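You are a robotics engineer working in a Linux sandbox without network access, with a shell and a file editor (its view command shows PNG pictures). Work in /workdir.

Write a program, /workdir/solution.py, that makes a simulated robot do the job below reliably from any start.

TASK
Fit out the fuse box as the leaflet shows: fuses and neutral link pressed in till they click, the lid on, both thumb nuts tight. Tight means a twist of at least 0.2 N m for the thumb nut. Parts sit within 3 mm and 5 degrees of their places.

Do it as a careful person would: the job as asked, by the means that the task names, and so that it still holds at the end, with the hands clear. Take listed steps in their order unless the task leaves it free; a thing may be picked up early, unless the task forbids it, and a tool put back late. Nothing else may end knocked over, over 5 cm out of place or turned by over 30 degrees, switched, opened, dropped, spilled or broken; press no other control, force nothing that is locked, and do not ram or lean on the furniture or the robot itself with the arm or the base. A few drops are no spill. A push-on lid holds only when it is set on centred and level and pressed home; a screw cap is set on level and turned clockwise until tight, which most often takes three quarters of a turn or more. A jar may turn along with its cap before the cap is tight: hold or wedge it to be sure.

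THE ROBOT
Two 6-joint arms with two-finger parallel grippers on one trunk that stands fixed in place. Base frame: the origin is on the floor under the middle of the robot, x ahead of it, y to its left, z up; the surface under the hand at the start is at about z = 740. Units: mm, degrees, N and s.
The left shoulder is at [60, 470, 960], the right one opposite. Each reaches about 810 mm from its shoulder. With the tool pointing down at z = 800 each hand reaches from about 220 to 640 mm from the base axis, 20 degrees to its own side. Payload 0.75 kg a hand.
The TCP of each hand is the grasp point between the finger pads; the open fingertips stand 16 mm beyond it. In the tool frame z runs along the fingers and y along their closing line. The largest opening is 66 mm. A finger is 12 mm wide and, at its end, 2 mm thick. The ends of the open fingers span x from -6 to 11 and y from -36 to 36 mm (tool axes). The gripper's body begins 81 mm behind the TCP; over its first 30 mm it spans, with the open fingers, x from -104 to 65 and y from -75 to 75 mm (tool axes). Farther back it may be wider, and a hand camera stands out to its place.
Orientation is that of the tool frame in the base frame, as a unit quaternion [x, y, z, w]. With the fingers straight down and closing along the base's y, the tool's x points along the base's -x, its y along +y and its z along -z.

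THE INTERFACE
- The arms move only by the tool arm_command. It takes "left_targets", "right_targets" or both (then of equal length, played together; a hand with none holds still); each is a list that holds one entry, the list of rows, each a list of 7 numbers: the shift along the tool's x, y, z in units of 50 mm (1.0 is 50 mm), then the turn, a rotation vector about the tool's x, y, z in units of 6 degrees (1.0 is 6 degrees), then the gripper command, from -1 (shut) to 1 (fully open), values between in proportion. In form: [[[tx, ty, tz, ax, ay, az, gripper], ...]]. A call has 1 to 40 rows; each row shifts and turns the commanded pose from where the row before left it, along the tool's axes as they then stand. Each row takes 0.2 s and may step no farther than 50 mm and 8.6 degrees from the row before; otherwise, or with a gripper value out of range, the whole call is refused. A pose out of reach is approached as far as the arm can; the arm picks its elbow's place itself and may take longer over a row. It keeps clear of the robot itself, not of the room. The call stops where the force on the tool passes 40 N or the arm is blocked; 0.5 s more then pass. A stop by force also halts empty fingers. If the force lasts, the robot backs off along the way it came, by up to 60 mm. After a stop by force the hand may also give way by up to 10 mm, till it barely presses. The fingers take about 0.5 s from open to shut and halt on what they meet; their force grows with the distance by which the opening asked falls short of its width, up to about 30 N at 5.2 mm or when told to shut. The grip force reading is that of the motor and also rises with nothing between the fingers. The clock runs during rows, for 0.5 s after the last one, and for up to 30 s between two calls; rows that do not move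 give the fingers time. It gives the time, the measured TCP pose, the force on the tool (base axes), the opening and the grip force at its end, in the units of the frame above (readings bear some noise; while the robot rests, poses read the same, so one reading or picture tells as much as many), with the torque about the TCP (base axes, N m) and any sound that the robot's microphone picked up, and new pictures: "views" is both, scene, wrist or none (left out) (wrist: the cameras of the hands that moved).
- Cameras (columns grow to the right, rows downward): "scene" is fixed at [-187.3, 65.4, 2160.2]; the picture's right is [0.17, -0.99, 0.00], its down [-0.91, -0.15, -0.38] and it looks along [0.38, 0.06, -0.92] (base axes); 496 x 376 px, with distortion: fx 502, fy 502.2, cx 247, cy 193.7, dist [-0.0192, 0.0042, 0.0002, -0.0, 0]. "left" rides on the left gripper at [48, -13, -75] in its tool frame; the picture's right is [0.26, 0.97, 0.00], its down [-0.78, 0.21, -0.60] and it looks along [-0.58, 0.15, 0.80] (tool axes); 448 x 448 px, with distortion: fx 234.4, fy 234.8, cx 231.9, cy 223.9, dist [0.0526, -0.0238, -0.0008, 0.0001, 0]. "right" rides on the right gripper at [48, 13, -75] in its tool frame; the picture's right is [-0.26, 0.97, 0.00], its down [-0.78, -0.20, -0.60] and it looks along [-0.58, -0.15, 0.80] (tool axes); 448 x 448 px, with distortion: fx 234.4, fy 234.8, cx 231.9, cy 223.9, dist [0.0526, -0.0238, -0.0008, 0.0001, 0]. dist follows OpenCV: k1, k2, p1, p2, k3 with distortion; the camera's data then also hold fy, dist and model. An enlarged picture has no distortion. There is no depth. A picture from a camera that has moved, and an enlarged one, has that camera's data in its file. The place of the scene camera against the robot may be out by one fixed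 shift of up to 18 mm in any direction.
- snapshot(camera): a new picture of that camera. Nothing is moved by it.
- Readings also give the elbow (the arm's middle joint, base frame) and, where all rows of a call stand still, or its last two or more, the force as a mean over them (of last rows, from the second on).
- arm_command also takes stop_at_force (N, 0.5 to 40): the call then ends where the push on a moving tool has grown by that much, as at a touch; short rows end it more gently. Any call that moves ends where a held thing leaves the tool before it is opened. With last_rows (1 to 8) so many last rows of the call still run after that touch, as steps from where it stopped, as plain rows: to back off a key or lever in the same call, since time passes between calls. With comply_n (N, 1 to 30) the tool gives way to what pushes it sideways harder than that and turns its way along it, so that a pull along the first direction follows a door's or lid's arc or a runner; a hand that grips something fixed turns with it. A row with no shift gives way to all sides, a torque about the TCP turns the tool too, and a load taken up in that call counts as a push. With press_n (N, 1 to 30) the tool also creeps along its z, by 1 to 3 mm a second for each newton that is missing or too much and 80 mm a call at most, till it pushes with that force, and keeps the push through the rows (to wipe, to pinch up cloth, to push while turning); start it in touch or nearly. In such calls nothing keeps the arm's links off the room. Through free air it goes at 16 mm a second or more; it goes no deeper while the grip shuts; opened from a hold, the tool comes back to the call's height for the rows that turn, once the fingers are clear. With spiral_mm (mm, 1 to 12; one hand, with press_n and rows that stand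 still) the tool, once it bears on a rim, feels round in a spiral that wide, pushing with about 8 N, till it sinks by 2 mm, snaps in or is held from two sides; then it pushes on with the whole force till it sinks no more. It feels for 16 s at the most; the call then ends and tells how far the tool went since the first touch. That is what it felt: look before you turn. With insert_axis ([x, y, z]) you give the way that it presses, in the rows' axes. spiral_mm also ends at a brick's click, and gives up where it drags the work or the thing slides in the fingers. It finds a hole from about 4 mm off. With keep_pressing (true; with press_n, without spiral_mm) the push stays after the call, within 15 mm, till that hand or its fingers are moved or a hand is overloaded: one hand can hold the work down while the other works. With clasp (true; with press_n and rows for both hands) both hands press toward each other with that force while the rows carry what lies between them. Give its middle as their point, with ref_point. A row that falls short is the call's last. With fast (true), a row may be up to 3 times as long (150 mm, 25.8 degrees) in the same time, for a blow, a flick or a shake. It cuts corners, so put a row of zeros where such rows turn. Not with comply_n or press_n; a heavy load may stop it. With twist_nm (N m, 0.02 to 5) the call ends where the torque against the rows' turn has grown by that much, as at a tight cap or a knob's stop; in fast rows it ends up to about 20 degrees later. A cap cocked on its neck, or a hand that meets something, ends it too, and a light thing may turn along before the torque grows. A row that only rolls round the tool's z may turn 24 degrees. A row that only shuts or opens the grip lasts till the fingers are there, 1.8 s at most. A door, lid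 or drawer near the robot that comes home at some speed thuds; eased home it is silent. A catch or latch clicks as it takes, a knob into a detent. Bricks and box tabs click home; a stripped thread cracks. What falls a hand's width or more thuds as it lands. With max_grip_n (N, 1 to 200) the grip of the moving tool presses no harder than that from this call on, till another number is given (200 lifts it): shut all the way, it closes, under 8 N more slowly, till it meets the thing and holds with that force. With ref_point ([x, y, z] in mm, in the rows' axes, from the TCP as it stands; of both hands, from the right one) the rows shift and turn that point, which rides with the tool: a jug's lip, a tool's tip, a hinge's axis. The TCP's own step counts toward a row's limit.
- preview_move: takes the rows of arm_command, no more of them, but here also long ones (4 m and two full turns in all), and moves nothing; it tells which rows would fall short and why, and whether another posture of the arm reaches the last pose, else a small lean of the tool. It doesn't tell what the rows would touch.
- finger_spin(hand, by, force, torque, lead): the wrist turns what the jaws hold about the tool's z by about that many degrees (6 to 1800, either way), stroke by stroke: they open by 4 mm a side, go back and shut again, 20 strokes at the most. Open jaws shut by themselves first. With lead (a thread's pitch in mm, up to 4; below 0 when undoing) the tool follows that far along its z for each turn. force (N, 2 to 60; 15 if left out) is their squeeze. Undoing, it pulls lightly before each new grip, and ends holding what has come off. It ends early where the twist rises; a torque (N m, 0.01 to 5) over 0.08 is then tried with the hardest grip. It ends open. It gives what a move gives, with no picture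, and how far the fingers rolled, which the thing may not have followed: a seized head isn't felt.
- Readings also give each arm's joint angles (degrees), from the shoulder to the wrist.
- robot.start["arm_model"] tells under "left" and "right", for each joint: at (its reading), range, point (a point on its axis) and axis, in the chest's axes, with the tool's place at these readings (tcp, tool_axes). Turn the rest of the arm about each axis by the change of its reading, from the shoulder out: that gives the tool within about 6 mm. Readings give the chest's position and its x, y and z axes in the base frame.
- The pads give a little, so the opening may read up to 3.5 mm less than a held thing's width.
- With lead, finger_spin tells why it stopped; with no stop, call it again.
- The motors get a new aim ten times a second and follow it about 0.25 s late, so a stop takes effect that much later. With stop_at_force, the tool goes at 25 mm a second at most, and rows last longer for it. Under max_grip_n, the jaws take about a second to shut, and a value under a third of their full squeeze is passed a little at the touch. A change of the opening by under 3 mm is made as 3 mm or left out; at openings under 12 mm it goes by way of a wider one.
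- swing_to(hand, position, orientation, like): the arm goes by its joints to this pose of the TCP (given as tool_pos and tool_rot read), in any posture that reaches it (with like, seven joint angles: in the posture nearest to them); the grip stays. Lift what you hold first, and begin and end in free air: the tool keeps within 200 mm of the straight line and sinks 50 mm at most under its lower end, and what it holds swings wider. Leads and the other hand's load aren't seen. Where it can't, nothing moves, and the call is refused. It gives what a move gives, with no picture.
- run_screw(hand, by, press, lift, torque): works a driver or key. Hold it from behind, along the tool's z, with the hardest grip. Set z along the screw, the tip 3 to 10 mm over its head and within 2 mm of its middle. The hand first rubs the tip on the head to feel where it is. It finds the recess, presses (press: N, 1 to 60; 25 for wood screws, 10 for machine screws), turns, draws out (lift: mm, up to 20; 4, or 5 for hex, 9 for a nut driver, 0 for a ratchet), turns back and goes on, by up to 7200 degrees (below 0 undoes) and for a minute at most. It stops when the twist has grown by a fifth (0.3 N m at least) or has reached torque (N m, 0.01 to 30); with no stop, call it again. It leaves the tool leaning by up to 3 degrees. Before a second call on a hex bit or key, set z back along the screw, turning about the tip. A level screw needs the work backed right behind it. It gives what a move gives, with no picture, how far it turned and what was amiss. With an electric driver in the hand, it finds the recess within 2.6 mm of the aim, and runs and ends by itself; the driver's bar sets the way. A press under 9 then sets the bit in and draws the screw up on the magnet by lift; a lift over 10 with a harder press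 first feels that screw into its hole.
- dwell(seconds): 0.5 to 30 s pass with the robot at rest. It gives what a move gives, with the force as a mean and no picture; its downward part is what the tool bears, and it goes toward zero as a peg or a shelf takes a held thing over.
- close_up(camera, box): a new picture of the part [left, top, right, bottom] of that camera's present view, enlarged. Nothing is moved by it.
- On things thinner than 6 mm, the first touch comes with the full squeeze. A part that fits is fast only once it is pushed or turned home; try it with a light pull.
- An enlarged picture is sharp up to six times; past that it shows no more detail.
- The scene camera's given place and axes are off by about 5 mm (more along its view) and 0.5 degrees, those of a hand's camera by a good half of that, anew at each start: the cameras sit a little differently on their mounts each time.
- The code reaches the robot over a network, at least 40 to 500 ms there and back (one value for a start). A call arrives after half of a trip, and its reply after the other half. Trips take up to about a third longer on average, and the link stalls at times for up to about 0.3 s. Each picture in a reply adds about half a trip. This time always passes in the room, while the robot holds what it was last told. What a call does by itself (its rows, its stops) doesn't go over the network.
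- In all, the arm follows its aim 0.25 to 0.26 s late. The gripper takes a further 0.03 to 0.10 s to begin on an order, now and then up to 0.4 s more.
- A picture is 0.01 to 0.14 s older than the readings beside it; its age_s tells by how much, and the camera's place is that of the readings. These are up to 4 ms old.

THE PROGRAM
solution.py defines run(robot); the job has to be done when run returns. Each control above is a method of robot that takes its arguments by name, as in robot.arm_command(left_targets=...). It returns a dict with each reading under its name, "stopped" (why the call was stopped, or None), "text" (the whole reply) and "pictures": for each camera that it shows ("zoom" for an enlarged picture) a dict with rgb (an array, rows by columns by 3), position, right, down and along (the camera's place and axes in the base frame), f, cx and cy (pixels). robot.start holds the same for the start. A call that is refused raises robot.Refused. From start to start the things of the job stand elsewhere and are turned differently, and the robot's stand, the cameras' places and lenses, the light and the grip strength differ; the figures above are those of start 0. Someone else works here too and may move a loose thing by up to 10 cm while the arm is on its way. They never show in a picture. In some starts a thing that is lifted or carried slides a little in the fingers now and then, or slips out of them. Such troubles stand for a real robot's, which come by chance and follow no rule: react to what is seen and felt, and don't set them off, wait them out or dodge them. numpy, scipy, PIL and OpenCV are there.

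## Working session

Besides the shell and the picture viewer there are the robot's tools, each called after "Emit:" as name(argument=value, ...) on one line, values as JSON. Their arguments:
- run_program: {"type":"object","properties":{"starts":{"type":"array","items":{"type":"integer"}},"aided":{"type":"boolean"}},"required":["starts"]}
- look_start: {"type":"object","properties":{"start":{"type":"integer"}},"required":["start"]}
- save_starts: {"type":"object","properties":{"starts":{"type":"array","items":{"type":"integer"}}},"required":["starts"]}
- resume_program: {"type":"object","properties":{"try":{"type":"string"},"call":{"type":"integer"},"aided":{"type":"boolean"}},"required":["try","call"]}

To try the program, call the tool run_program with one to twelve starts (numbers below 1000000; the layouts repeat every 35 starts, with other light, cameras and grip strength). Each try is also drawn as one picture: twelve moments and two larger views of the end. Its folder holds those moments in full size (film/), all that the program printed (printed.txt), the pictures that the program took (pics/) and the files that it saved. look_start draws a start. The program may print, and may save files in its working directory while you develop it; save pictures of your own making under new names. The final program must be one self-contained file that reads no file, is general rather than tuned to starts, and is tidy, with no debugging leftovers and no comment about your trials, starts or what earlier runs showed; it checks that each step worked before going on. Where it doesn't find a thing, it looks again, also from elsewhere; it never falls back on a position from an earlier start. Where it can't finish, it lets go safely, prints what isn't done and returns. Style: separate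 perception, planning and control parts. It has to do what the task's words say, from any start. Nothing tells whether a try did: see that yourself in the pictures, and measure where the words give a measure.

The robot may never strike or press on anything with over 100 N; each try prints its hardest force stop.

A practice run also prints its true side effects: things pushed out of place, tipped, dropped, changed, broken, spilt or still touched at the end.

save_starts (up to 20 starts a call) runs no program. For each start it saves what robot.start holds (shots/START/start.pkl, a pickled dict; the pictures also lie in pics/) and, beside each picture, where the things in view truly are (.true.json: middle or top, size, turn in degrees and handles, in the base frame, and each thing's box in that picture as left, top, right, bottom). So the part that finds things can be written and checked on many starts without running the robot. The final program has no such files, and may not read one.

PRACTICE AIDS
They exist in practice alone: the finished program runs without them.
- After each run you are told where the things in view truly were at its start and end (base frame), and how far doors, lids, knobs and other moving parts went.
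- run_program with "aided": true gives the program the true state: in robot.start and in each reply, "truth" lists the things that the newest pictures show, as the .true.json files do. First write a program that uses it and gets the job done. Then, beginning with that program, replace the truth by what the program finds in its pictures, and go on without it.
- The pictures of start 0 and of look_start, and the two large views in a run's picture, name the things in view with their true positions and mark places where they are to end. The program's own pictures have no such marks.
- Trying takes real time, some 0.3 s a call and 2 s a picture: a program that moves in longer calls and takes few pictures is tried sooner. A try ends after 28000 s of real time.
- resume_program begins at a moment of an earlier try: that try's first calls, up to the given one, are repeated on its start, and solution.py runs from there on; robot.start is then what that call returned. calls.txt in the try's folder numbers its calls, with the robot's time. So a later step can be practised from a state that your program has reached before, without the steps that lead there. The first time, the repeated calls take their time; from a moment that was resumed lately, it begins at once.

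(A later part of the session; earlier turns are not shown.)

Emit:
run_program(starts=[3,4,5,6], aided=true)

```text
start 3: the program ran to its end; ended at 832 s after 366 calls; force stops 0; side effects: none; picture: runs/019_start3/film.png
truly, at the start (base frame, mm): wide grommet middle [558.0, 153.0, 753.0], turned 112.0 degrees; narrow grommet middle [429.0, 426.0, 753.0], turned -120.0 degrees; narrow grommet middle [268.0, 274.0, 753.0], turned -110.0 degrees; partition middle [513.0, 58.0, 779.0], turned -90.0 degrees; partition middle [513.0, 13.0, 779.0], turned -90.0 degrees; partition middle [513.0, -29.0, 779.0], turned -90.0 degrees; terminal cover middle [429.0, -40.0, 752.0], turned -82.0 degrees; terminal cover middle [321.0, 489.0, 752.0], turned 85.0 degrees; box lid middle [545.0, 621.0, 778.0], turned 99.0 degrees; blade fuse middle [315.0, 71.0, 754.0], turned -86.0 degrees; blade fuse middle [632.0, -60.0, 754.0], turned -70.0 degrees; blade fuse middle [325.0, -70.0, 754.0], turned -109.0 degrees; neutral link middle [524.0, -113.0, 751.0], turned -139.0 degrees; thumb nut middle [517.0, -202.0, 750.0], turned -177.0 degrees; thumb nut middle [461.0, -218.0, 750.0], turned -139.0 degrees; leaflet middle [702.0, 251.0, 873.0], turned -89.0 degrees
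truly, at the end (base frame, mm): 
far left grommet held 25 [ 0.2  0.8 -1.   0.3  0.2  0.1] 0
far left grommet True [ 0.3  0.7 -0.8  0.   0.2  0.1]
far right grommet held 25 [-0.6 -0.7 -0.7 -0.5  0.2  0.3] 0
far right grommet True [-0.4 -0.7 -0.7 -0.1 -0.2 -0.1]
near grommet held 25 [-0.1  0.3 -0.7 -0.2 -0.3  0.2] 0
near grommet True [ 0.2  0.5 -0.5  0.5 -0.5  0.1]
fuse L1 held 25 [-0.5 -0.2  2.   0.1 -0.5  0.2] 0
fuse L1 held 29 [-0.4  0.2  2.1 -0.  -0.2  0.1] 0
fuse L1 held 32 [-0.1 -0.1  0.7 -0.1  0.3 -0.1] 1
fuse L1 True [ 0.  -0.1  0.6 -0.5  0.8 -0.3]
fuse L2 held 25 [ 3.   1.1  2.8 -0.1  0.7  0. ] 0
fuse L2 held 29 [1.9 0.5 8.1 0.4 0.1 0.2] 0
fuse L2 held 32 [ 1.  -0.5  8.  -0.4  0.1 -0.3] 0
fuse L2: the fuse didn't go home
fuse L2 held 25 [ 0.7 -0.5  8.1 -0.3  0.1 -0.1] 0
fuse L2 held 29 [ 0.9 -0.5  8.  -0.2 -0.  -0.5] 0
fuse L2 held 32 [ 0.2 -0.2  8.  -0.2  0.1 -0.2] 0
fuse L2: the fuse didn't go home
fuse L2 held 25 [ 1.4 -0.1  8.  -0.2  0.3  0.3] 0
fuse L2 held 29 [ 0.7  0.5  8.4 -0.5  0.1  0.2] 0
fuse L2 held 32 [-1.1  0.9  8.3 -0.1  0.4 -0.1] 0
fuse L2: the fuse didn't go home
fuse L2 held 25 [ 1.2 -0.4  8.2 -0.5  0.2  0.1] 0
fuse L2 held 29 [ 2.  -0.4  8.2 -0.7 -0.1 -0.1] 0
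fuse L2 held 32 [ 0.9  0.3  8.2 -0.1  0.2 -0.2] 0
fuse L2: the fuse didn't go home
fuse L2 held 25 [ 2.1 -1.1  7.9 -0.3 -0.2 -0.1] 0
fuse L2 held 29 [-0.7 -0.4  7.9 -0.4 -0.   0.1] 0
fuse L2 held 32 [-1.  -0.3  7.9 -0.4  0.3  0.4] 0
fuse L2: the fuse didn't go home
fuse L2 held 25 [ 1.  -0.2  8.3 -0.4  0.1 -0. ] 0
fuse L2 held 29 [ 1.2 -0.1  8.1 -0.6 -0.   0.4] 0
fuse L2 held 32 [ 0.3  0.3  7.9 -0.2  0.1  0.4] 0
fuse L2: the fuse didn't go home
Not done: fuse L2, fuse L3, neutral link, partition 1, partition 2, partition 3, green cover, yellow cover, lid, far thumb nut, near thumb nut
calls 366 real 1136 s cpu 108 s

start 4: the program ran to its end; ended at 631 s after 339 calls; force stops 0; side effects: none; picture: runs/019_start4/film.png
truly, at the start (base frame, mm): wide grommet middle [563.0, 115.0, 753.0], turned 59.0 degrees; narrow grommet middle [278.0, 324.0, 753.0], turned -86.0 degrees; narrow grommet middle [423.0, -16.0, 753.0], turned 113.0 degrees; partition middle [513.0, 8.0, 779.0], turned -90.0 degrees; partition middle [513.0, -37.0, 779.0], turned -90.0 degrees; partition middle [513.0, -79.0, 779.0], turned -90.0 degrees; terminal cover middle [360.0, -289.0, 752.0], turned -71.0 degrees; terminal cover middle [265.0, 527.0, 752.0], turned 95.0 degrees; box lid middle [442.0, 550.0, 778.0], turned 176.0 degrees; blade fuse middle [318.0, -44.0, 754.0], turned 52.0 degrees; blade fuse middle [243.0, -272.0, 754.0], turned -39.0 degrees; blade fuse middle [546.0, -254.0, 754.0], turned 113.0 degrees; neutral link middle [446.0, -194.0, 751.0], turned -2.0 degrees; thumb nut middle [288.0, 75.0, 750.0], turned -11.0 degrees; thumb nut middle [591.0, -77.0, 750.0], turned 74.0 degrees
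truly, at the end (base frame, mm): wide grommet middle [330.0, 200.0, 763.0], turned 90.0 degrees; narrow grommet middle [516.0, 230.0, 763.0], turned 90.0 degrees; narrow grommet middle [516.0, 165.0, 763.0], turned 90.0 degrees; partition middle [513.0, 8.0, 779.0], turned -90.0 degrees; partition middle [513.0, -37.0, 779.0], turned -90.0 degrees; partition middle [513.0, -79.0, 779.0], turned -90.0 degrees; terminal cover middle [360.0, -289.0, 752.0], turned -71.0 degrees; terminal cover middle [265.0, 527.0, 752.0], turned 95.0 degrees; box lid middle [442.0, 550.0, 778.0], turned 176.0 degrees; blade fuse middle [423.0, 224.0, 780.0], turned 90.0 degrees; blade fuse middle [423.0, 176.0, 780.0], turned 90.0 degrees; blade fuse middle [423.0, 272.0, 780.0], turned -90.0 degrees; neutral link middle [446.0, -194.0, 751.0], turned -2.0 degrees; thumb nut middle [288.0, 75.0, 750.0], turned -11.0 degrees; thumb nut middle [591.0, -77.0, 750.0], turned 74.0 degrees
far left grommet held 25 [ 0.   0.4 -0.6  0.  -0.1 -0.1] 0
far left grommet True [ 0.   0.4 -0.5  0.3 -0.2 -0.2]
far right grommet held 25 [-1.2 -0.6 -0.5 -0.7  0.  -0.4] 0
far right grommet True [-1.  -0.5 -0.5  0.2  0.5 -0.4]
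near grommet held 25 [-0.2  0.  -0.3 -0.4  0.1  0.3] 0
near grommet True [-0.3 -0.1 -0.1  0.5  0.4  0.2]
fuse L1 held 25 [-0.2  0.2  0.3  0.2 -0.3 -0.3] 1
fuse L1 True [-0.1 -0.   0.3 -0.  -0.4 -0.3]
fuse L2 held 25 [ 0.1 -0.1  0.1 -0.1  0.1 -0.1] 1
fuse L2 True [ 0.2  0.1 -0.   0.4  0.3 -0. ]
fuse L3 held 25 [ 0.2 -0.   0.2  0.1  0.1  0. ] 1
fuse L3 True [ 0.4  0.4 -0.   0.8  0.   0.1]
neutral link: out of reach
neutral link: out of reach
neutral link: out of reach
neutral link: out of reach
neutral link: out of reach
neutral link: out of reach
Not done: neutral link, partition 1, partition 2, partition 3, green cover, yellow cover, lid, far thumb nut, near thumb nut
calls 339 real 888 s cpu 96 s

start 5: the program ran to its end; ended at 290 s after 116 calls; force stops 0; side effects: none; picture: runs/019_start5/film.png
truly, at the start (base frame, mm): wide grommet middle [465.0, -128.0, 753.0], turned -160.0 degrees; narrow grommet middle [414.0, 266.0, 753.0], turned 162.0 degrees; narrow grommet middle [429.0, -76.0, 753.0], turned -163.0 degrees; partition middle [563.0, -91.0, 779.0], turned -90.0 degrees; partition middle [563.0, -136.0, 779.0], turned -90.0 degrees; partition middle [563.0, -179.0, 779.0], turned -90.0 degrees; terminal cover middle [433.0, -268.0, 752.0], turned 107.0 degrees; terminal cover middle [330.0, 326.0, 752.0], turned -171.0 degrees; box lid middle [551.0, 490.0, 778.0], turned 161.0 degrees; blade fuse middle [336.0, -411.0, 754.0], turned -47.0 degrees; blade fuse middle [326.0, -197.0, 754.0], turned -121.0 degrees; blade fuse middle [315.0, -64.0, 754.0], turned 69.0 degrees; neutral link middle [329.0, -298.0, 764.0], turned -122.0 degrees; thumb nut middle [695.0, -321.0, 750.0], turned 95.0 degrees; thumb nut middle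 [451.0, -404.0, 750.0], turned -42.0 degrees; leaflet middle [729.0, 100.0, 873.0], turned -87.0 degrees
truly, at the end (base frame, mm): wide grommet middle [465.0, -128.0, 753.0], turned -160.0 degrees; narrow grommet middle [566.0, 130.0, 763.0], turned -90.0 degrees; narrow grommet middle [306.0, 71.0, 753.0], turned -120.0 degrees; partition middle [563.0, -91.0, 779.0], turned -90.0 degrees; partition middle [563.0, -136.0, 779.0], turned -90.0 degrees; partition middle [563.0, -179.0, 779.0], turned -90.0 degrees; terminal cover middle [433.0, -268.0, 752.0], turned 107.0 degrees; terminal cover middle [330.0, 326.0, 752.0], turned -171.0 degrees; box lid middle [551.0, 490.0, 778.0], turned 161.0 degrees; blade fuse middle [336.0, -411.0, 754.0], turned -47.0 degrees; blade fuse middle [326.0, -197.0, 754.0], turned -121.0 degrees; blade fuse middle [315.0, -64.0, 754.0], turned 69.0 degrees; neutral link middle [329.0, -298.0, 764.0], turned -122.0 degrees; thumb nut middle [695.0, -321.0, 750.0], turned 95.0 degrees; thumb nut middle [451.0, -404.0, 750.0], turned -42.0 degrees
far left grommet held 25 [-0.4 -0.1 -0.3 -0.2 -0.1  0. ] 0
far left grommet True [-0.4  0.  -0.3  0.2 -0.2 -0.1]
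far right grommet: the narrow grommet isn't where it was
far right grommet: out of reach
far right grommet: out of reach
far right grommet: out of reach
far right grommet: out of reach
far right grommet: out of reach
Not done: far right grommet, near grommet, fuse L1, fuse L2, fuse L3, neutral link, partition 1, partition 2, partition 3, green cover, yellow cover, lid, far thumb nut, near thumb nut
calls 116 real 415 s cpu 48 s

start 6: the program ran to its end; ended at 1184 s after 547 calls; force stops 3, the hardest at 42 N; side effects: none; picture: runs/019_start6/film.png
truly, at the start (base frame, mm): wide grommet middle [260.0, 237.0, 753.0], turned 10.0 degrees; narrow grommet middle [307.0, 320.0, 753.0], turned -143.0 degrees; narrow grommet middle [550.0, 244.0, 753.0], turned -105.0 degrees; partition middle [513.0, 58.0, 779.0], turned -90.0 degrees; partition middle [513.0, 13.0, 779.0], turned -90.0 degrees; partition middle [513.0, -29.0, 779.0], turned -90.0 degrees; terminal cover middle [293.0, 4.0, 752.0], turned -171.0 degrees; terminal cover middle [284.0, 549.0, 752.0], turned -80.0 degrees; box lid middle [462.0, 614.0, 778.0], turned 3.0 degrees; blade fuse middle [351.0, 106.0, 754.0], turned -115.0 degrees; blade fuse middle [505.0, 112.0, 754.0], turned -77.0 degrees; blade fuse middle [461.0, -233.0, 754.0], turned 11.0 degrees; neutral link middle [347.0, -136.0, 751.0], turned -35.0 degrees; thumb nut middle [447.0, -155.0, 750.0], turned 38.0 degrees; thumb nut middle [443.0, -74.0, 750.0], turned -3.0 degrees; leaflet middle [703.0, 170.0, 873.0], turned -83.0 degrees
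truly, at the end (base frame, mm): wide grommet middle [330.0, 250.0, 763.0], turned 90.0 degrees; narrow grommet middle [516.0, 280.0, 763.0], turned -90.0 degrees; narrow grommet middle [516.0, 216.0, 763.0], turned -90.0 degrees; partition middle [424.0, 298.0, 779.0], turned 90.0 degrees; partition middle [513.0, 13.0, 779.0], turned -90.0 degrees; partition middle [364.0, 256.0, 797.0], turned -92.0 degrees; terminal cover middle [293.0, 4.0, 752.0], turned -171.0 degrees; terminal cover middle [284.0, 549.0, 752.0], turned -80.0 degrees; box lid middle [462.0, 614.0, 778.0], turned 3.0 degrees; blade fuse middle [423.0, 274.0, 780.0], turned 90.0 degrees; blade fuse middle [423.0, 226.0, 780.0], turned 90.0 degrees; blade fuse middle [423.0, 322.0, 780.0], turned -90.0 degrees; neutral link middle [423.0, 178.0, 780.0], turned 90.0 degrees; thumb nut middle [447.0, -155.0, 750.0], turned 38.0 degrees; thumb nut middle [443.0, -74.0, 750.0], turned -3.0 degrees
far left grommet held 25 [ 0.2  0.4 -0.9 -0.  -0.1 -0. ] 0
far left grommet True [ 0.1  0.3 -0.8 -0.5 -0.1 -0. ]
far right grommet held 25 [-0.4  0.2 -1.  -0.3 -0.1 -0. ] 0
far right grommet True [-0.1  0.4 -0.8  0.1  0.4  0.1]
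near grommet held 25 [ 0.4  0.1 -0.8 -0.3 -0.2  0.1] 0
near grommet True [ 0.4  0.3 -0.7  0.4  0.1  0.2]
fuse L1 held 25 [-0.   0.2  0.4  0.2 -0.1  0.2] 1
fuse L1 True [-0.1 -0.1  0.4 -0.6 -0.1  0.3]
fuse L2: stopped in row 5 (right hand): the held thing left the tool; the commanded pose is now the measured one
fuse L2 held 25 [ 0.1 -0.3  0.1 -0.4  0.1  0.2] 1
fuse L2 True [ 0.1 -0.3  0.1 -0.1  0.5  0.7]
fuse L3: stopped in row 5 (left hand): the held thing left the tool; the commanded pose is now the measured one
fuse L3 held 25 [ 0.3 -0.   0.3  0.1 -0.1 -0.2] 1
fuse L3 True [ 0.5  0.3  0.2  1.  -0.  -0.1]
neutral link held 25 [ 0.2 -0.1  0.1  0.  -0.1 -0.1] 1
neutral link True [ 0.4 -0.1  0.2 -0.2 -0.4 -0.2]
partition 1 held 12 [ 0.   0.1 -0.4  0.   0.  -0.1] 0
partition 1 True [-0.3 -0.  -0.2 -0.3 -0.5  0.3]
partition 2 held 12 [-1.1  3.4  3.8  1.8  2.  -0.8] 0
partition 2 held 24 [-0.7  2.6  3.3  0.8  1.1 -0.7] 0
partition 2 held 29 [ 0.1  2.4  3.1  0.4  0.1 -0.7] 0
partition 2: the partition didn't go home
partition 2: stopped in row 6 (left hand): the force on the tool passed its limit at 41 N (the readings are from after the stop); the commanded pose is now the measured one
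partition 2: stopped in row 5 (left hand): the force on the tool passed its limit at 42 N (the readings are from after the stop); the commanded pose is now the measured one
partition 2: stopped in row 7 (left hand): the force on the tool passed its limit at 40 N (the readings are from after the stop); the commanded pose is now the measured one
partition 2: the partition didn't enter
partition 2: stopped in row 3 (left hand): the held thing left the tool; the commanded pose is now the measured one
Not done: partition 2, partition 3, green cover, yellow cover, lid, far thumb nut, near thumb nut
calls 547 real 1609 s cpu 156 s
```

```bash
cd /workdir/runs; grep -n "TROUBLE" 019_start4/dev.txt | head -2; n=$(grep -n "TROUBLE" 019_start4/dev.txt | head -1 | cut -d: -f1); sed -n "$((n-22)),$((n+12))p" 019_start4/dev.txt | cut -c1-200; echo ------; n=$(grep -n "TROUBLE out" 019_start5/dev.txt | head -1 | cut -d: -f1); sed -n "$((n-42)),$((n+8))p" 019_start5/dev.txt | cut -c1-200
```

```text
450: 292   849s TROUBLE out of reach
465: 300   856s TROUBLE out of reach
 277   818s     l rows  4 at [427.8 181.6 827.3] miss [-1.4  1.4  0.4  0.1  0.3 -0.1] F [-3.6  2.8 -1.8] gap 27.4  
 278   819s       see  fuse box#2         sup 0.66 n 487 d [-0.2  0.2  0.   0.2 -0.   0. ]
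 278   819s       see  fuse#10            sup 0.67 n 476 d [ 0.1  0.3  0.2  0.6 -0.1  0.1]
 279   822s     l rows  1 at [429.6 180.  825.2] miss [ 0.4 -0.3 -0.6 -0.2 -0.  -0. ] F [ 0.   0.6 -3.4] gap 27.4  
 280   824s     l rows  4 at [427.7 181.3 812.2] miss [-1.5  1.1  0.4  0.2  0.2 -0.1] F [-3.9  3.3 -2.8] gap 27.4 push [0. 0. 0.] 
 281   824s       see  fuse box#2         sup 0.66 n 439 d [-0.3  0.1 -0.   0.   0.1 -0.1]
 281   825s       see  fuse#10            sup 0.72 n 473 d [ 0.   0.2  0.1  0.4 -0.1  0.2]
 281   825s   press left
 282   827s     l rows  6 at [428.6 180.1 795.3] miss [-0.6 -0.2 -1.   0.  -0.1 -0.1] F [-1.2 -0.7 -1.8] gap 27.4 push [0. 0. 0.] 
 283   829s     l rows  3 at [429.3 179.7 794.5] miss [ 0.1 -0.5  2.2 -0.1 -0.2 -0.1] F [ 1.3 -2.2  7.5] gap 27.4 push [-0. -0. -4.] 
 284   831s     l rows  6 at [429.4 180.1 793.2] miss [ 0.2  0.4 -1.3  0.  -0.1  0. ] F [ 0.5 -0.1 17.9] gap 27.4 push [ -0.  -0. -25.] ['heard: snap']
 285   833s     l rows  3 at [429.3 180.  793.4] miss [-0.1 -0.1  0.2  0.   0.   0.1] F [-2.1  0.8 -2.7] gap 27.4 push [0. 0. 0.] 
 286   834s       see  fuse box#2         sup 0.64 n 402 d [-0.1 -0.3  0.1  0.1  0.1  0.1]
 286   834s       see  fuse#10            sup 0.67 n 449 d [-0.1  0.3  0.2  0.4  0.5  0.2]
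 286   834s   release left
 287   836s   withdraw left
 288   838s     l rows  4 at [430.4 179.7 824. ] miss [ 1.1 -0.4  0.5 -0.2 -0.3 -0.2] F [ 3.9 -1.7 -0.7] gap 35.4  
 289   838s       see  fuse box#2         sup 0.64 n 582 d [ 0.  -0.  -0.2 -0.  -0.1  0. ]
 289   839s       see  fuse#10            sup 0.76 n 436 d [ 0.3  0.7 -0.6  1.  -0.1  0.1]
 290   841s TAKE right neutral link#6 [ 452.4 -191.4  750.8] width 43.6 lean 30 q [ 27.7  66.5  41.1  14.2 101.6  26.6]
 290   841s   park left
 291   847s     l rows 25 at [ 216.6  756.8 1099. ] miss [-3.  -3.  -0.9 -0.5  0.4 -0.1] F [-0.2 -0.4 -1.5] gap 35.4  
 292   849s TROUBLE out of reach
 292   849s   recover
 292   849s   survey
 292   849s   park left
 292   849s   park right
 299   853s       see  leaflet#0          sup 0.80 n 201 d [-1.6 -0.4  3.   0.1 -0.1  0.2]
 299   853s       see  rack#1             sup 0.68 n 631 d [-0.4  0.3  0.5  0.1  0.1 -0.2]
 299   853s       see  green cover#3      sup 0.80 n 642 d [ 0.1 -0.1  0.3  0.   0.   0.1]
 299   853s       see  yellow cover#4     sup 0.83 n 675 d [ 0.7 -0.2  0.  -0.   0.   0.2]
 299   854s       see  lid#5              sup 0.66 n 900 d [-0.4 -0.4  0.7  0.2 -0.1 -1. ]
 299   854s       see  neutral link#6     sup 0.74 n 396 d [ 0.8  0.2 -1.4 -0.   0.   0.3]
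 299   854s       see  thumb nut#7        sup 0.86 n 125 d [ 0.   0.1 -0.2 -0.   0.  -0.2]
 299   854s       see  thumb nut#8        sup 0.74 n 117 d [-0.  -0.1 -0.6  0.   0.   0.3]
------
  74   273s       see  narrow grommet#13  sup 0.00 n 347 d [ 0. -0.  0.  0.  0.  0.]
  74   273s       see+ narrow grommet#13  sup 0.28 n 285 d [ 23.7 -42.6   0.3  -0.   -0.    5.9]
  75   278s TAKE right narrow grommet#13 [ 359.  -118.9  752.8] width 17.9 lean -10 q [ 51.1  34.1 100.1  -6.3  36.4  38. ]
  75   278s   park left
  76   285s     r rows 26 at [ 351.3 -121.6  848.7] miss [ 0.6  0.5  0.1 -0.1  0.2  0. ] F [ 1.3  1.6 -0.1] gap 31.9  
  77   286s       see  fuse box#2         sup 0.51 n 107 d [ 0.2 -0.7 -1.2 -0.2  0.2  0.2]
  77   287s       see  narrow grommet#13  sup 0.79 n 425 d [ 0.2 -0.2 -0.5  0.  -0.  -0.6]
  77   287s       see  fuse#10            sup 0.63 n 404 d [ 0.3  0.2 -1.  -0.1 -0.1  0.1]
  78   290s     r rows  5 at [ 362.2 -118.3  792.1] miss [ 2.2  0.3  1.3  0.3 -0.4  0.1] F [-0.2 -0.1 -0.8] gap 31.9  
  79   291s       see  fuse box#2         sup 0.65 n 107 d [ 0.2  0.5  0.1 -0.1  0.3  0.1]
  79   291s       see  narrow grommet#13  sup 0.82 n 417 d [ 0.4  0.  -0.  -0.1  0.   0.1]
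  79   291s       see  fuse#10            sup 0.60 n 320 d [ 0.2  0.2 -0.7 -0.  -0.1  0.1]
  80   295s     r rows  5 at [ 359.2 -119.9  768.8] miss [-0.7 -1.1 -0.6 -0.1  0.2  0. ] F [-1.8 -2.7 -1.7] gap 31.9  
  81   296s     r rows  1 at [ 360.  -118.8  769.6] miss [ 0.1 -0.   0.2  0.   0.1  0. ] F [-2.1 -2.4 -0.7] gap 31.9  
  82   298s    shut 16.4 23.9
  82   298s   withdraw right
  83   301s     r rows  3 at [ 360.4 -119.   787.5] miss [-0.4 -0.1 -2.3 -0.1  0.3 -0.1] F [ 0.7  0.6 -2.3] gap 16.4  
  83   301s   put_down right
  84   308s     r rows 13 at [299.6  70.  796.3] miss [-1.5 -0.8 -2.8 -0.4  0.1 -0.2] F [ 0.1  2.7 -1.8] gap 16.4  
  85   309s       see  fuse box#2         sup 0.64 n 180 d [ 1.9  0.5  1.3 -0.  -0.3  0. ]
  85   310s       see  narrow grommet#13  sup 0.89 n 413 d [ 0.2 -0.1 -0.3  0.1  0.1  0. ]
  86   317s     r rows  5 at [301.7  69.1 773.1] miss [ 1.4 -1.7 -2.7 -0.3 -0.  -0.2] F [ 1.5  1.4 -1.7] gap 16.4  
  87   321s     r rows  3 at [302.3  71.3 769.7] miss [ 2.   0.4  3.5  0.1 -0.1 -0.1] F [-3.8 -7.4  0.3] gap 16.4 push [0. 0. 0.] 
  87   321s   release right
  88   324s   withdraw right
  89   328s     r rows  4 at [303.7  72.9 795.1] miss [ 0.9  0.9  0.3  0.  -0.1 -0.2] F [ 4.7  9.9 -1. ] gap 32.3  
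  90   329s TAKE left narrow grommet#13 [302.1  70.4 752.8] width 17.9 lean -30 q [  47.4   36.1  101.6   41.8   41.5 -108.9]
  90   329s   park right
  91   336s     r rows 35 at [ 220.3 -756.8 1101.6] miss [-0.1  3.1  1.4 -0.4 -0.4  0.2] F [ 0.8 -1.2 -0.4] gap 32.3  
  94   348s     l rows 43 at [320.5  96.2 848.3] miss [ 2.1 -2.4  2.1 -0.3 -0.5 -0.1] F [ 1.8 -1.2 -1.1] gap 32.3  
  95   349s       see  fuse box#2         sup 0.65 n 518 d [ 0.  -1.2 -0.1 -0.  -0.1 -0. ]
  95   349s       see  narrow grommet#13  sup 0.77 n 441 d [-0.4 -1.  -0.7  0.   0.1 -0. ]
  96   353s     l rows  6 at [304.2  74.1 790.6] miss [ 0.1  0.   0.5 -0.1 -0.2  0.3] F [-4.1  4.5  0.7] gap 32.3  
  97   354s       see  fuse box#2         sup 0.62 n 129 d [-0.1  0.2 -0.  -0.1 -0.2  0.1]
  97   354s       see  narrow grommet#13  sup 0.77 n 470 d [-0.3 -0.6 -0.2  0.3  0.1 -0. ]
  98   357s     l rows  4 at [303.6  73.8 773.1] miss [-0.2 -0.1 -0.5  0.  -0.   0.1] F [-2.6  2.4  0. ] gap 32.3  
  99   359s    shut 16.4 24.1
  99   359s   withdraw left
 100   362s     l rows  3 at [303.7  73.9 791.2] miss [ 0.   0.3 -2.   0.1  0.3 -0. ] F [-1.5  0.6 -2.4] gap 16.4  
 100   362s FIT left far right grommet lean -30 q [ 32.1  64.7  40.8  26.1  60.1 -71.6] offsets [-1.  -0.3  0.2  3.1  1.3  1.4]
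 100   362s   enter left
 100   362s   hover left
 100   362s TROUBLE out of reach
 100   362s   recover
 100   362s   withdraw left
 101   366s     l rows  3 at [305.   73.8 810.9] miss [ 1.3 -0.1 -0.4 -0.   0.2  0.1] F [ 1.7 -0.3 -1.9] gap 16.4  
 102   369s FIT left far right grommet lean -30 q [ 32.1  64.5  41.1  26.2  59.9 -71.6] offsets [-1.  -0.3  0.2  3.1  1.3  1.4]
 102   369s   enter left
 102   369s   hover left
 102   369s TROUBLE out of reach
 102   369s   recover
```

```bash
cd /workdir/runs && n=$(grep -n "FIT left fuse L1" 019_start3/dev.txt | head -1 | cut -d: -f1); sed -n "$n,$((n+42))p" 019_start3/dev.txt | grep -v "fuse box" | cut -c1-200; echo ...;  n=$(grep -n "FIT left fuse L2" 019_start3/dev.txt | head -1 | cut -d: -f1); sed -n "$((n-12)),$((n+48))p" 019_start3/dev.txt | grep -v "fuse box"| cut -c1-200
```

```text
 126   459s FIT left fuse L1 lean 0 q [ 22.9  25.8 109.4  -2.2  44.9  23.9] offsets [-0.8 -0.2 -0.1  2.3  0.1 -1.8]
 126   459s   enter left
 126   459s   hover left
 127   471s     l rows 32 at [424.8 320.7 839. ] miss [-3.   0.5 -1.4  0.3  0.3  0. ] F [-2.5  1.  -3.5] gap 27.4  
 128   473s       see  fuse#11            sup 0.61 n 464 d [-0.2  0.1  0.4 -0.2  0.6  0.3]
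 129   478s     l rows  3 at [429.  320.2 826.7] miss [ 1.3 -0.2 -0.6 -0.  -0.1  0. ] F [ 1.3 -1.  -3.1] gap 27.4  
 130   480s       see  fuse#11            sup 0.64 n 465 d [-0.2 -0.   0.4 -0.2  0.1  0.1]
 131   483s     l rows  1 at [428.4 320.8 825.9] miss [ 0.7  0.5 -0.1  0.  -0.1  0.2] F [ 3.9 -1.1 -3.4] gap 27.4  
 132   486s     l rows  4 at [427.3 321.  811.7] miss [-0.4  0.7 -0.4  0.1  0.4 -0.1] F [ 2.9 -1.3 -3.2] gap 27.4 push [0. 0. 0.] 
 133   487s       see  fuse#11            sup 0.66 n 462 d [-0.1 -0.1  0.1 -0.1  0.   0.1]
 133   487s   press left
 134   493s     l rows  6 at [426.8 320.4 796.6] miss [-0.9  0.1  0.1 -0.   0.1 -0.1] F [-0.9 -0.4 -3.5] gap 27.4 push [0. 0. 0.] 
 135   496s     l rows  3 at [427.8 319.8 795.1] miss [ 0.1 -0.5  2.6 -0.  -0.1 -0.1] F [-4.   0.6  7.7] gap 27.4 push [-0. -0. -4.] 
 136   500s     l rows  6 at [427.1 320.3 795. ] miss [-0.7  0.6 -0.1  0.1  0.2  0.2] F [ 6.2 -1.8 18.5] gap 27.4 push [ -0.  -0. -25.] 
 137   503s     l rows  3 at [427.  320.  795.6] miss [-0.1 -0.3  0.5 -0.1 -0.   0.1] F [-1.4  0.1 -3.5] gap 27.4 push [0. 0. 0.] 
 138   505s       see  fuse#11            sup 0.70 n 446 d [ 0.4  0.1 -0.   0.2 -0.9 -0. ]
 139   509s     l rows  3 at [427.3 320.2 795.6] miss [-0.6 -0.1  1.1  0.1  0.   0.1] F [-3.4  1.6 -1.1] gap 27.4 push [-0. -0. -4.] 
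 140   513s     l rows  6 at [427.2 320.6 795.2] miss [-0.1  0.4 -0.4 -0.1  0.  -0. ] F [ 5.2 -2.1 19.8] gap 27.4 push [ -0.  -0. -29.] 
 141   516s     l rows  3 at [427.4 320.5 795.7] miss [ 0.2 -0.1  0.5  0.   0.  -0. ] F [ 4.5 -1.9 -1.4] gap 27.4 push [0. 0. 0.] 
 142   518s       see  fuse#11            sup 0.69 n 447 d [ 0.1  0.1 -0.   0.1 -0.3  0. ]
 143   523s     l rows  3 at [427.7 320.2 795.1] miss [-0.2 -0.   0.5 -0.   0.4 -0.2] F [0.5 0.2 1.7] gap 27.4 push [-0. -0. -4.] 
 144   528s     l rows  6 at [428.  320.5 794.1] miss [ 0.3  0.3 -1.1 -0.2  0.   0.1] F [ 7.  -1.6 18.9] gap 27.4 push [ -0.  -0. -32.] ['heard: snap']
 145   531s     l rows  3 at [427.9 320.3 794.2] miss [-0.1 -0.2  0.1  0.   0.   0. ] F [ 1.8 -0.6 -8.2] gap 27.4 push [0. 0. 0.] 
 146   533s       see  fuse#11            sup 0.70 n 440 d [ 0.1  0.1 -0.   0.3 -0.1 -0.1]
 146   533s   release left
 147   536s   withdraw left
 148   538s     l rows  4 at [429.3 319.1 826.3] miss [ 1.5 -0.5  2.1 -0.1 -0.4 -0.1] F [ 0.  -0.4 -0.5] gap 35.4  
 149   540s       see  fuse#11            sup 0.83 n 528 d [ 0.2  0.  -0.2 -0.4  0.5 -0.2]
 150   544s TAKE left fuse#10 [316.7  69.8 754.4] width 39.6 lean -10 q [ 61.9  38.2  91.8 -14.7  46.4  75.3]
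 150   544s   park right
 152   550s     l rows 13 at [307.3  64.9 850.5] miss [-0.9 -0.9  0.4  0.1  0.2 -0.4] F [-1.2  1.2 -2. ] gap 53.4  
 153   552s       see  fuse#10            sup 0.69 n 488 d [-0.4 -0.1 -0.3 -0.1  0.3  0.1]
 153   552s       see  yellow cover#4     sup 0.83 n  95 d [ 0.2  0.1  0.4  0.1 -0.  -0.1]
 154   555s     l rows  5 at [316.1  66.3 794.9] miss [-1.3  0.4  0.7  0.1  0.1 -0.2] F [ 0.  -1.  -1.7] gap 53.4  
...
 208   729s     r rows 31 at [ 219.9 -760.9 1100.8] miss [-0.2 -0.4  0.5 -0.3  0.2  0.4] F [ 1.5 -4.   1.9] gap 66.0  
 211   741s     l rows 46 at [300.1   1.9 859.2] miss [ 0.1 -2.2  0.2 -0.2  0.1 -0.1] F [ 3.4 -7.8 -0.7] gap 42.4  
 212   742s       see  fuse#10            sup 0.64 n 506 d [ 1.5 -2.3  1.8  0.1 -0.1  0.4]
 212   742s       see  yellow cover#4     sup 0.74 n 159 d [-0.7 -0.4 -0.3  0.   0.1 -0.1]
 213   744s     l rows  4 at [300.2   3.3 814.8] miss [-0.9  1.1  1.9 -0.2  0.1 -0. ] F [-1.   1.9  0.3] gap 42.4  
 214   745s       see  fuse#10            sup 0.65 n 481 d [ 0.4 -0.   3.4  0.   0.  -0. ]
 215   748s     l rows  4 at [301.6   1.9 797.5] miss [ 0.2 -0.2  1.3 -0.3 -0.1 -0.1] F [ 2.5 -6.1 -1.4] gap 42.4  
 216   750s     l rows  4 at [300.7   3.8 776.6] miss [-0.7  1.8 -2.6  0.5  0.2 -0. ] F [ 0.2 -1.7 -1.3] gap 42.4  
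 217   751s     l rows  1 at [301.4   2.4 778.9] miss [ 0.   0.4 -0.3  0.   0.  -0. ] F [ 0.3 -0.4 -1.9] gap 42.4  
 218   753s    shut 27.4 29.2
 218   753s   withdraw left
 219   756s     l rows  3 at [301.5   2.6 796.8] miss [-0.3  0.7 -2.3  0.2 -0.2 -0.1] F [ 1.6 -3.6 -1.9] gap 27.4  
 219   756s FIT left fuse L2 lean 0 q [ 29.1  28.1 104.1  -2.3  47.8  30.2] offsets [-0.8 -0.2 -0.1  2.3  0.2 -1.9]
 219   756s   enter left
 219   756s   hover left
 220   764s     l rows 28 at [429.2 271.8 844.1] miss [ 2.2 -0.7  0.6 -0.1 -0.1 -0.1] F [ 3.9 -2.  -2.1] gap 27.4  
 221   766s       see  fuse#10            sup 0.52 n 594 d [-0.4  1.6 -0.3 -0.9  2.  -0.3]
 221   766s       see+ fuse#10            sup 0.53 n 461 d [-0.5  0.3  4.5  0.   0.3 -0.4]
 222   771s     l rows  4 at [425.9 271.  828.6] miss [-0.3 -0.2  0.9 -0.   0.2  0.2] F [ 1.1  0.2 -2. ] gap 27.4  
 223   772s       see  fuse#10            sup 0.54 n 601 d [ 0.2  0.4 -0.4  0.2 -0.  -0.1]
 223   773s       see+ fuse#10            sup 0.55 n 465 d [-0.3 -1.1  4.7  1.  -1.5  0.1]
 224   777s     l rows  4 at [427.5 271.1 812.4] miss [ 1.3 -0.1 -0.6 -0.  -0.3 -0.2] F [ 4.3 -2.4 -2.7] gap 27.4 push [0. 0. 0.] 
 225   779s       see  fuse#10            sup 0.56 n 530 d [-0.3 -0.1  0.1  0.2  0.2  0.4]
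 225   779s       see+ fuse#10            sup 0.62 n 467 d [-0.4 -1.2  4.9  0.9 -1.6  0.4]
 225   779s   press left
 226   784s     l rows  6 at [428.2 271.9 798.4] miss [ 2.   0.7  1.   0.  -0.2 -0.1] F [ 2.2 -0.6 -1. ] gap 27.4 push [0. 0. 0.] 
 227   785s     l rows  1 at [428.5 271.8 798.4] miss [ 2.2  0.6  0.9 -0.2 -0.2 -0.3] F [ 0.4  1.  -1.6] gap 27.4 push [0. 0. 0.] 
 228   787s     l rows  3 at [429.6 272.2 797.1] miss [ 3.4  1.   3.7 -0.2 -0.6 -0.2] F [0.2 1.1 9.7] gap 27.4 push [-0. -0. -4.] 
 229   790s     l rows  6 at [429.7 272.4 797. ] miss [ 0.   0.2 -0.1 -0.1 -0.   0.1] F [ 4.4 -2.4 21.4] gap 27.4 push [ -0.  -0. -25.] 
 230   792s     l rows  3 at [429.6 272.4 797. ] miss [-0.1  0.  -0.  -0.  -0.  -0. ] F [ 3.  -3.1  0.5] gap 27.4 push [0. 0. 0.] 
 231   793s       see  fuse#10            sup 0.56 n 506 d [-0.6  0.1  0.4  0.3  1.9  0.3]
 231   794s       see+ fuse#10            sup 0.57 n 439 d [-0.7 -0.4  4.9  0.7  0.1  1.2]
 232   798s     l rows  3 at [428.2 272.  797.9] miss [ 2.4  0.7  1.8 -0.2 -0.4  0. ] F [0.7 0.  2.2] gap 27.4 push [-0. -0. -4.] 
 233   801s     l rows  6 at [428.7 272.5 797.1] miss [ 0.5  0.5 -0.8 -0.1  0.  -0. ] F [ 6.2 -2.  21. ] gap 27.4 push [ -0.  -0. -29.] 
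 234   803s     l rows  3 at [428.6 272.5 797.5] miss [-0.1 -0.   0.4  0.   0.1 -0.1] F [ 0.6 -0.1 -2.1] gap 27.4 push [0. 0. 0.] 
 235   805s       see  fuse#10            sup 0.53 n 585 d [-0.2  0.1  0.4 -0.   1.   0.4]
 235   805s       see+ fuse#10            sup 0.62 n 451 d [-1.2 -1.1  5.2  0.7  0.4  0.2]
 236   808s     l rows  3 at [427.7 272.1 797.2] miss [ 1.  -0.2  0.7 -0.3 -0.1 -0.2] F [ 1.5 -1.3 -0.5] gap 27.4 push [-0. -0. -4.] 
 237   812s     l rows  6 at [427.7 272.3 796.9] miss [-0.   0.2 -0.3 -0.1  0.  -0. ] F [ 3.2 -1.5 24.8] gap 27.4 push [ -0.  -0. -32.] 
 238   814s     l rows  3 at [427.7 272.2 797.1] miss [-0.  -0.1  0.2  0.   0.1  0. ] F [-0.8  0.1 -2.8] gap 27.4 push [0. 0. 0.] 
 239   816s       see  fuse#10            sup 0.62 n 448 d [-0.3 -0.6  0.3  0.   0.2 -0.1]
 240   819s     l rows  3 at [428.2 272.3 797. ] miss [ 1.5 -0.3  0.9 -0.1 -0.2 -0.1] F [-0.1  0.2  1.8] gap 27.4 push [-0. -0. -4.] 
 240   819s TROUBLE the fuse didn't go home
 240   819s   recover
 240   819s   withdraw left
 241   823s     l rows  5 at [427.1 271.8 831.2] miss [-1.1 -0.5 -0.9 -0.1  0.3  0.1] F [ 2.3 -1.7 -3.7] gap 27.4  
 242   824s FIT left fuse L2 lean 0 q [ 29.   28.3 104.2  -2.2  47.5  30.2] offsets [-0.9 -0.2 -0.1  2.3  0.2 -1.9]
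 242   824s   enter left
 242   824s   hover left
 243   826s     l rows  4 at [426.8 272.7 835.6] miss [ 0.2  0.1 -1.1  0.1  0.1  0. ] F [ 3.9 -1.2 -4.1] gap 27.4  
 244   828s       see  fuse#10            sup 0.51 n 470 d [-0.2 -0.4  0.2 -0.1  0.2 -0.2]
 244   828s       see+ fuse#10            sup 0.50 n 469 d [ 0.8 -0.2 -0.4  0.1 -0.7 -0.4]
 245   831s     l rows  3 at [427.8 271.3 823. ] miss [ 1.2 -1.4  0.4 -0.1  0.1  0.1] F [ 3.8 -1.2 -2.9] gap 27.4  
```

```bash
cd /workdir/dev && cat show.py; sed -n '/^ 150 /,/^ 212 /p' ../runs/019_start3/dev.txt | grep -E "see.? +fuse#10|TAKE|shut|put_down" | cut -c1-150; python3 show.py 019_start3 153,155,212,214,221,239 1.1
```

```text
"""show.py RUN CALL[,CALL..] [scale] [x0 y0 x1 y1] : hand-camera pictures with the fitted models; prints truth"""
from core import *
run=sys.argv[1]; calls=[int(c) for c in sys.argv[2].split(',')]; sc=float(sys.argv[3]) if len(sys.argv)>3 else 1.5
crop=[int(v) for v in sys.argv[4:8]] if len(sys.argv)>7 else None
L=load(run); kinds={k.name:k for k in globals().values() if isinstance(k,Kind)}
ims=[]
for c in calls:
    rep=[r for n,name,kw,r in L if n==c and r.get('pictures')][0]
    v=View(pic(list(rep['pictures'].values())[0]))
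    notes=[kw for n,name,kw,r in L if n==c and name=='note:match']
    items={}
    for kw in notes:
        nm=kw['name'].split('#')[0]
        if nm!='fingers': items[kw['name']]=(kinds[nm].shape,kw['fit'])
    oth=[]
    if notes:
        kw=notes[-1]; oth=[(finger_shape(g),inv(kw['camera'])@T) for T,g in kw['tools'].values()]
    for raw in ((True,False) if os.environ.get('RAW') else (False,)):
        im=overlay(v,[] if raw else list(items.values()),sc,float(os.environ.get('GAIN',1.2)),str(c),oth)
        if crop: im=im[int(crop[1]*sc):int(crop[3]*sc),int(crop[0]*sc):int(crop[2]*sc)]
        ims.append(im)
grid(ims,int(os.environ.get('COLS',2)))
 150   544s TAKE left fuse#10 [316.7  69.8 754.4] width 39.6 lean -10 q [ 61.9  38.2  91.8 -14.7  46.4  75.3]
 153   552s       see  fuse#10            sup 0.69 n 488 d [-0.4 -0.1 -0.3 -0.1  0.3  0.1]
 155   556s       see  fuse#10            sup 0.69 n 442 d [-0.3 -0.1 -0.6 -0.   0.3  0.1]
 157   561s    shut 39.4 28.8
 158   563s   put_down left
 160   574s       see  fuse#10            sup 0.65 n 425 d [ 0.1 -0.2 -1.3 -1.   0.5 -0. ]
 165   591s TAKE right fuse#10 [300.8   0.4 754.5] width 55.8 lean 45 q [46.3 46.1 90.6 62.7 50.1 60. ]
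 169   606s       see  fuse#10            sup 0.68 n 635 d [-0.   0.9 -1.7  0.2 -0.2 -0.7]
 171   610s       see  fuse#10            sup 0.03 n 606 d [-0.2  0.3  0.1 -0.  -0.   0.1]
 171   611s       see+ fuse#10            sup 0.17 n 506 d [ 4.6 21.2  0.5 -0.1  0.   1.6]
 173   617s TAKE left fuse#10 [338.9  76.6 754.5] width 39.6 lean 10 q [ 60.1  42.3  83.9 -14.4  55.6 -75.2]
 176   632s       see  fuse#10            sup 0.63 n 422 d [-5.8 -5.8 -0.4 -0.  -0.  -2.5]
 178   636s       see  fuse#10            sup 0.65 n 498 d [-0.4 -0.4 -0.8 -0.  -0.1 -0.3]
 181   641s    shut 39.4 29.1
 182   643s   put_down left
 184   652s       see  fuse#10            sup 0.63 n 464 d [ 1.   0.7 -1.5  0.8 -0.4 -0. ]
 189   665s TAKE right fuse#10 [300.2  -0.  754.5] width 55.8 lean -45 q [  46.8   45.8   90.    62.5   50.4 -119.3]
 193   685s       see  fuse#10            sup 0.61 n 625 d [-1.6  1.5 -0.8  0.2 -0.1 -0.3]
 195   690s       see  fuse#10            sup 0.63 n 601 d [ 0.4  1.2  0.2 -0.2 -0.3 -0.4]
 199   698s    shut 55.4 28.9
 200   700s   put_down right
 202   710s       see  fuse#10            sup 0.69 n 545 d [ 0.9 -1.3 -2.1 -0.3 -0.4  0.1]
 207   723s TAKE left fuse#10 [303.    5.8 763.9] width 28.2 lean 0 q [ 63.6  47.1  71.5  -2.3  61.5 -86.1]
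 212   742s       see  fuse#10            sup 0.64 n 506 d [ 1.5 -2.3  1.8  0.1 -0.1  0.4]
```

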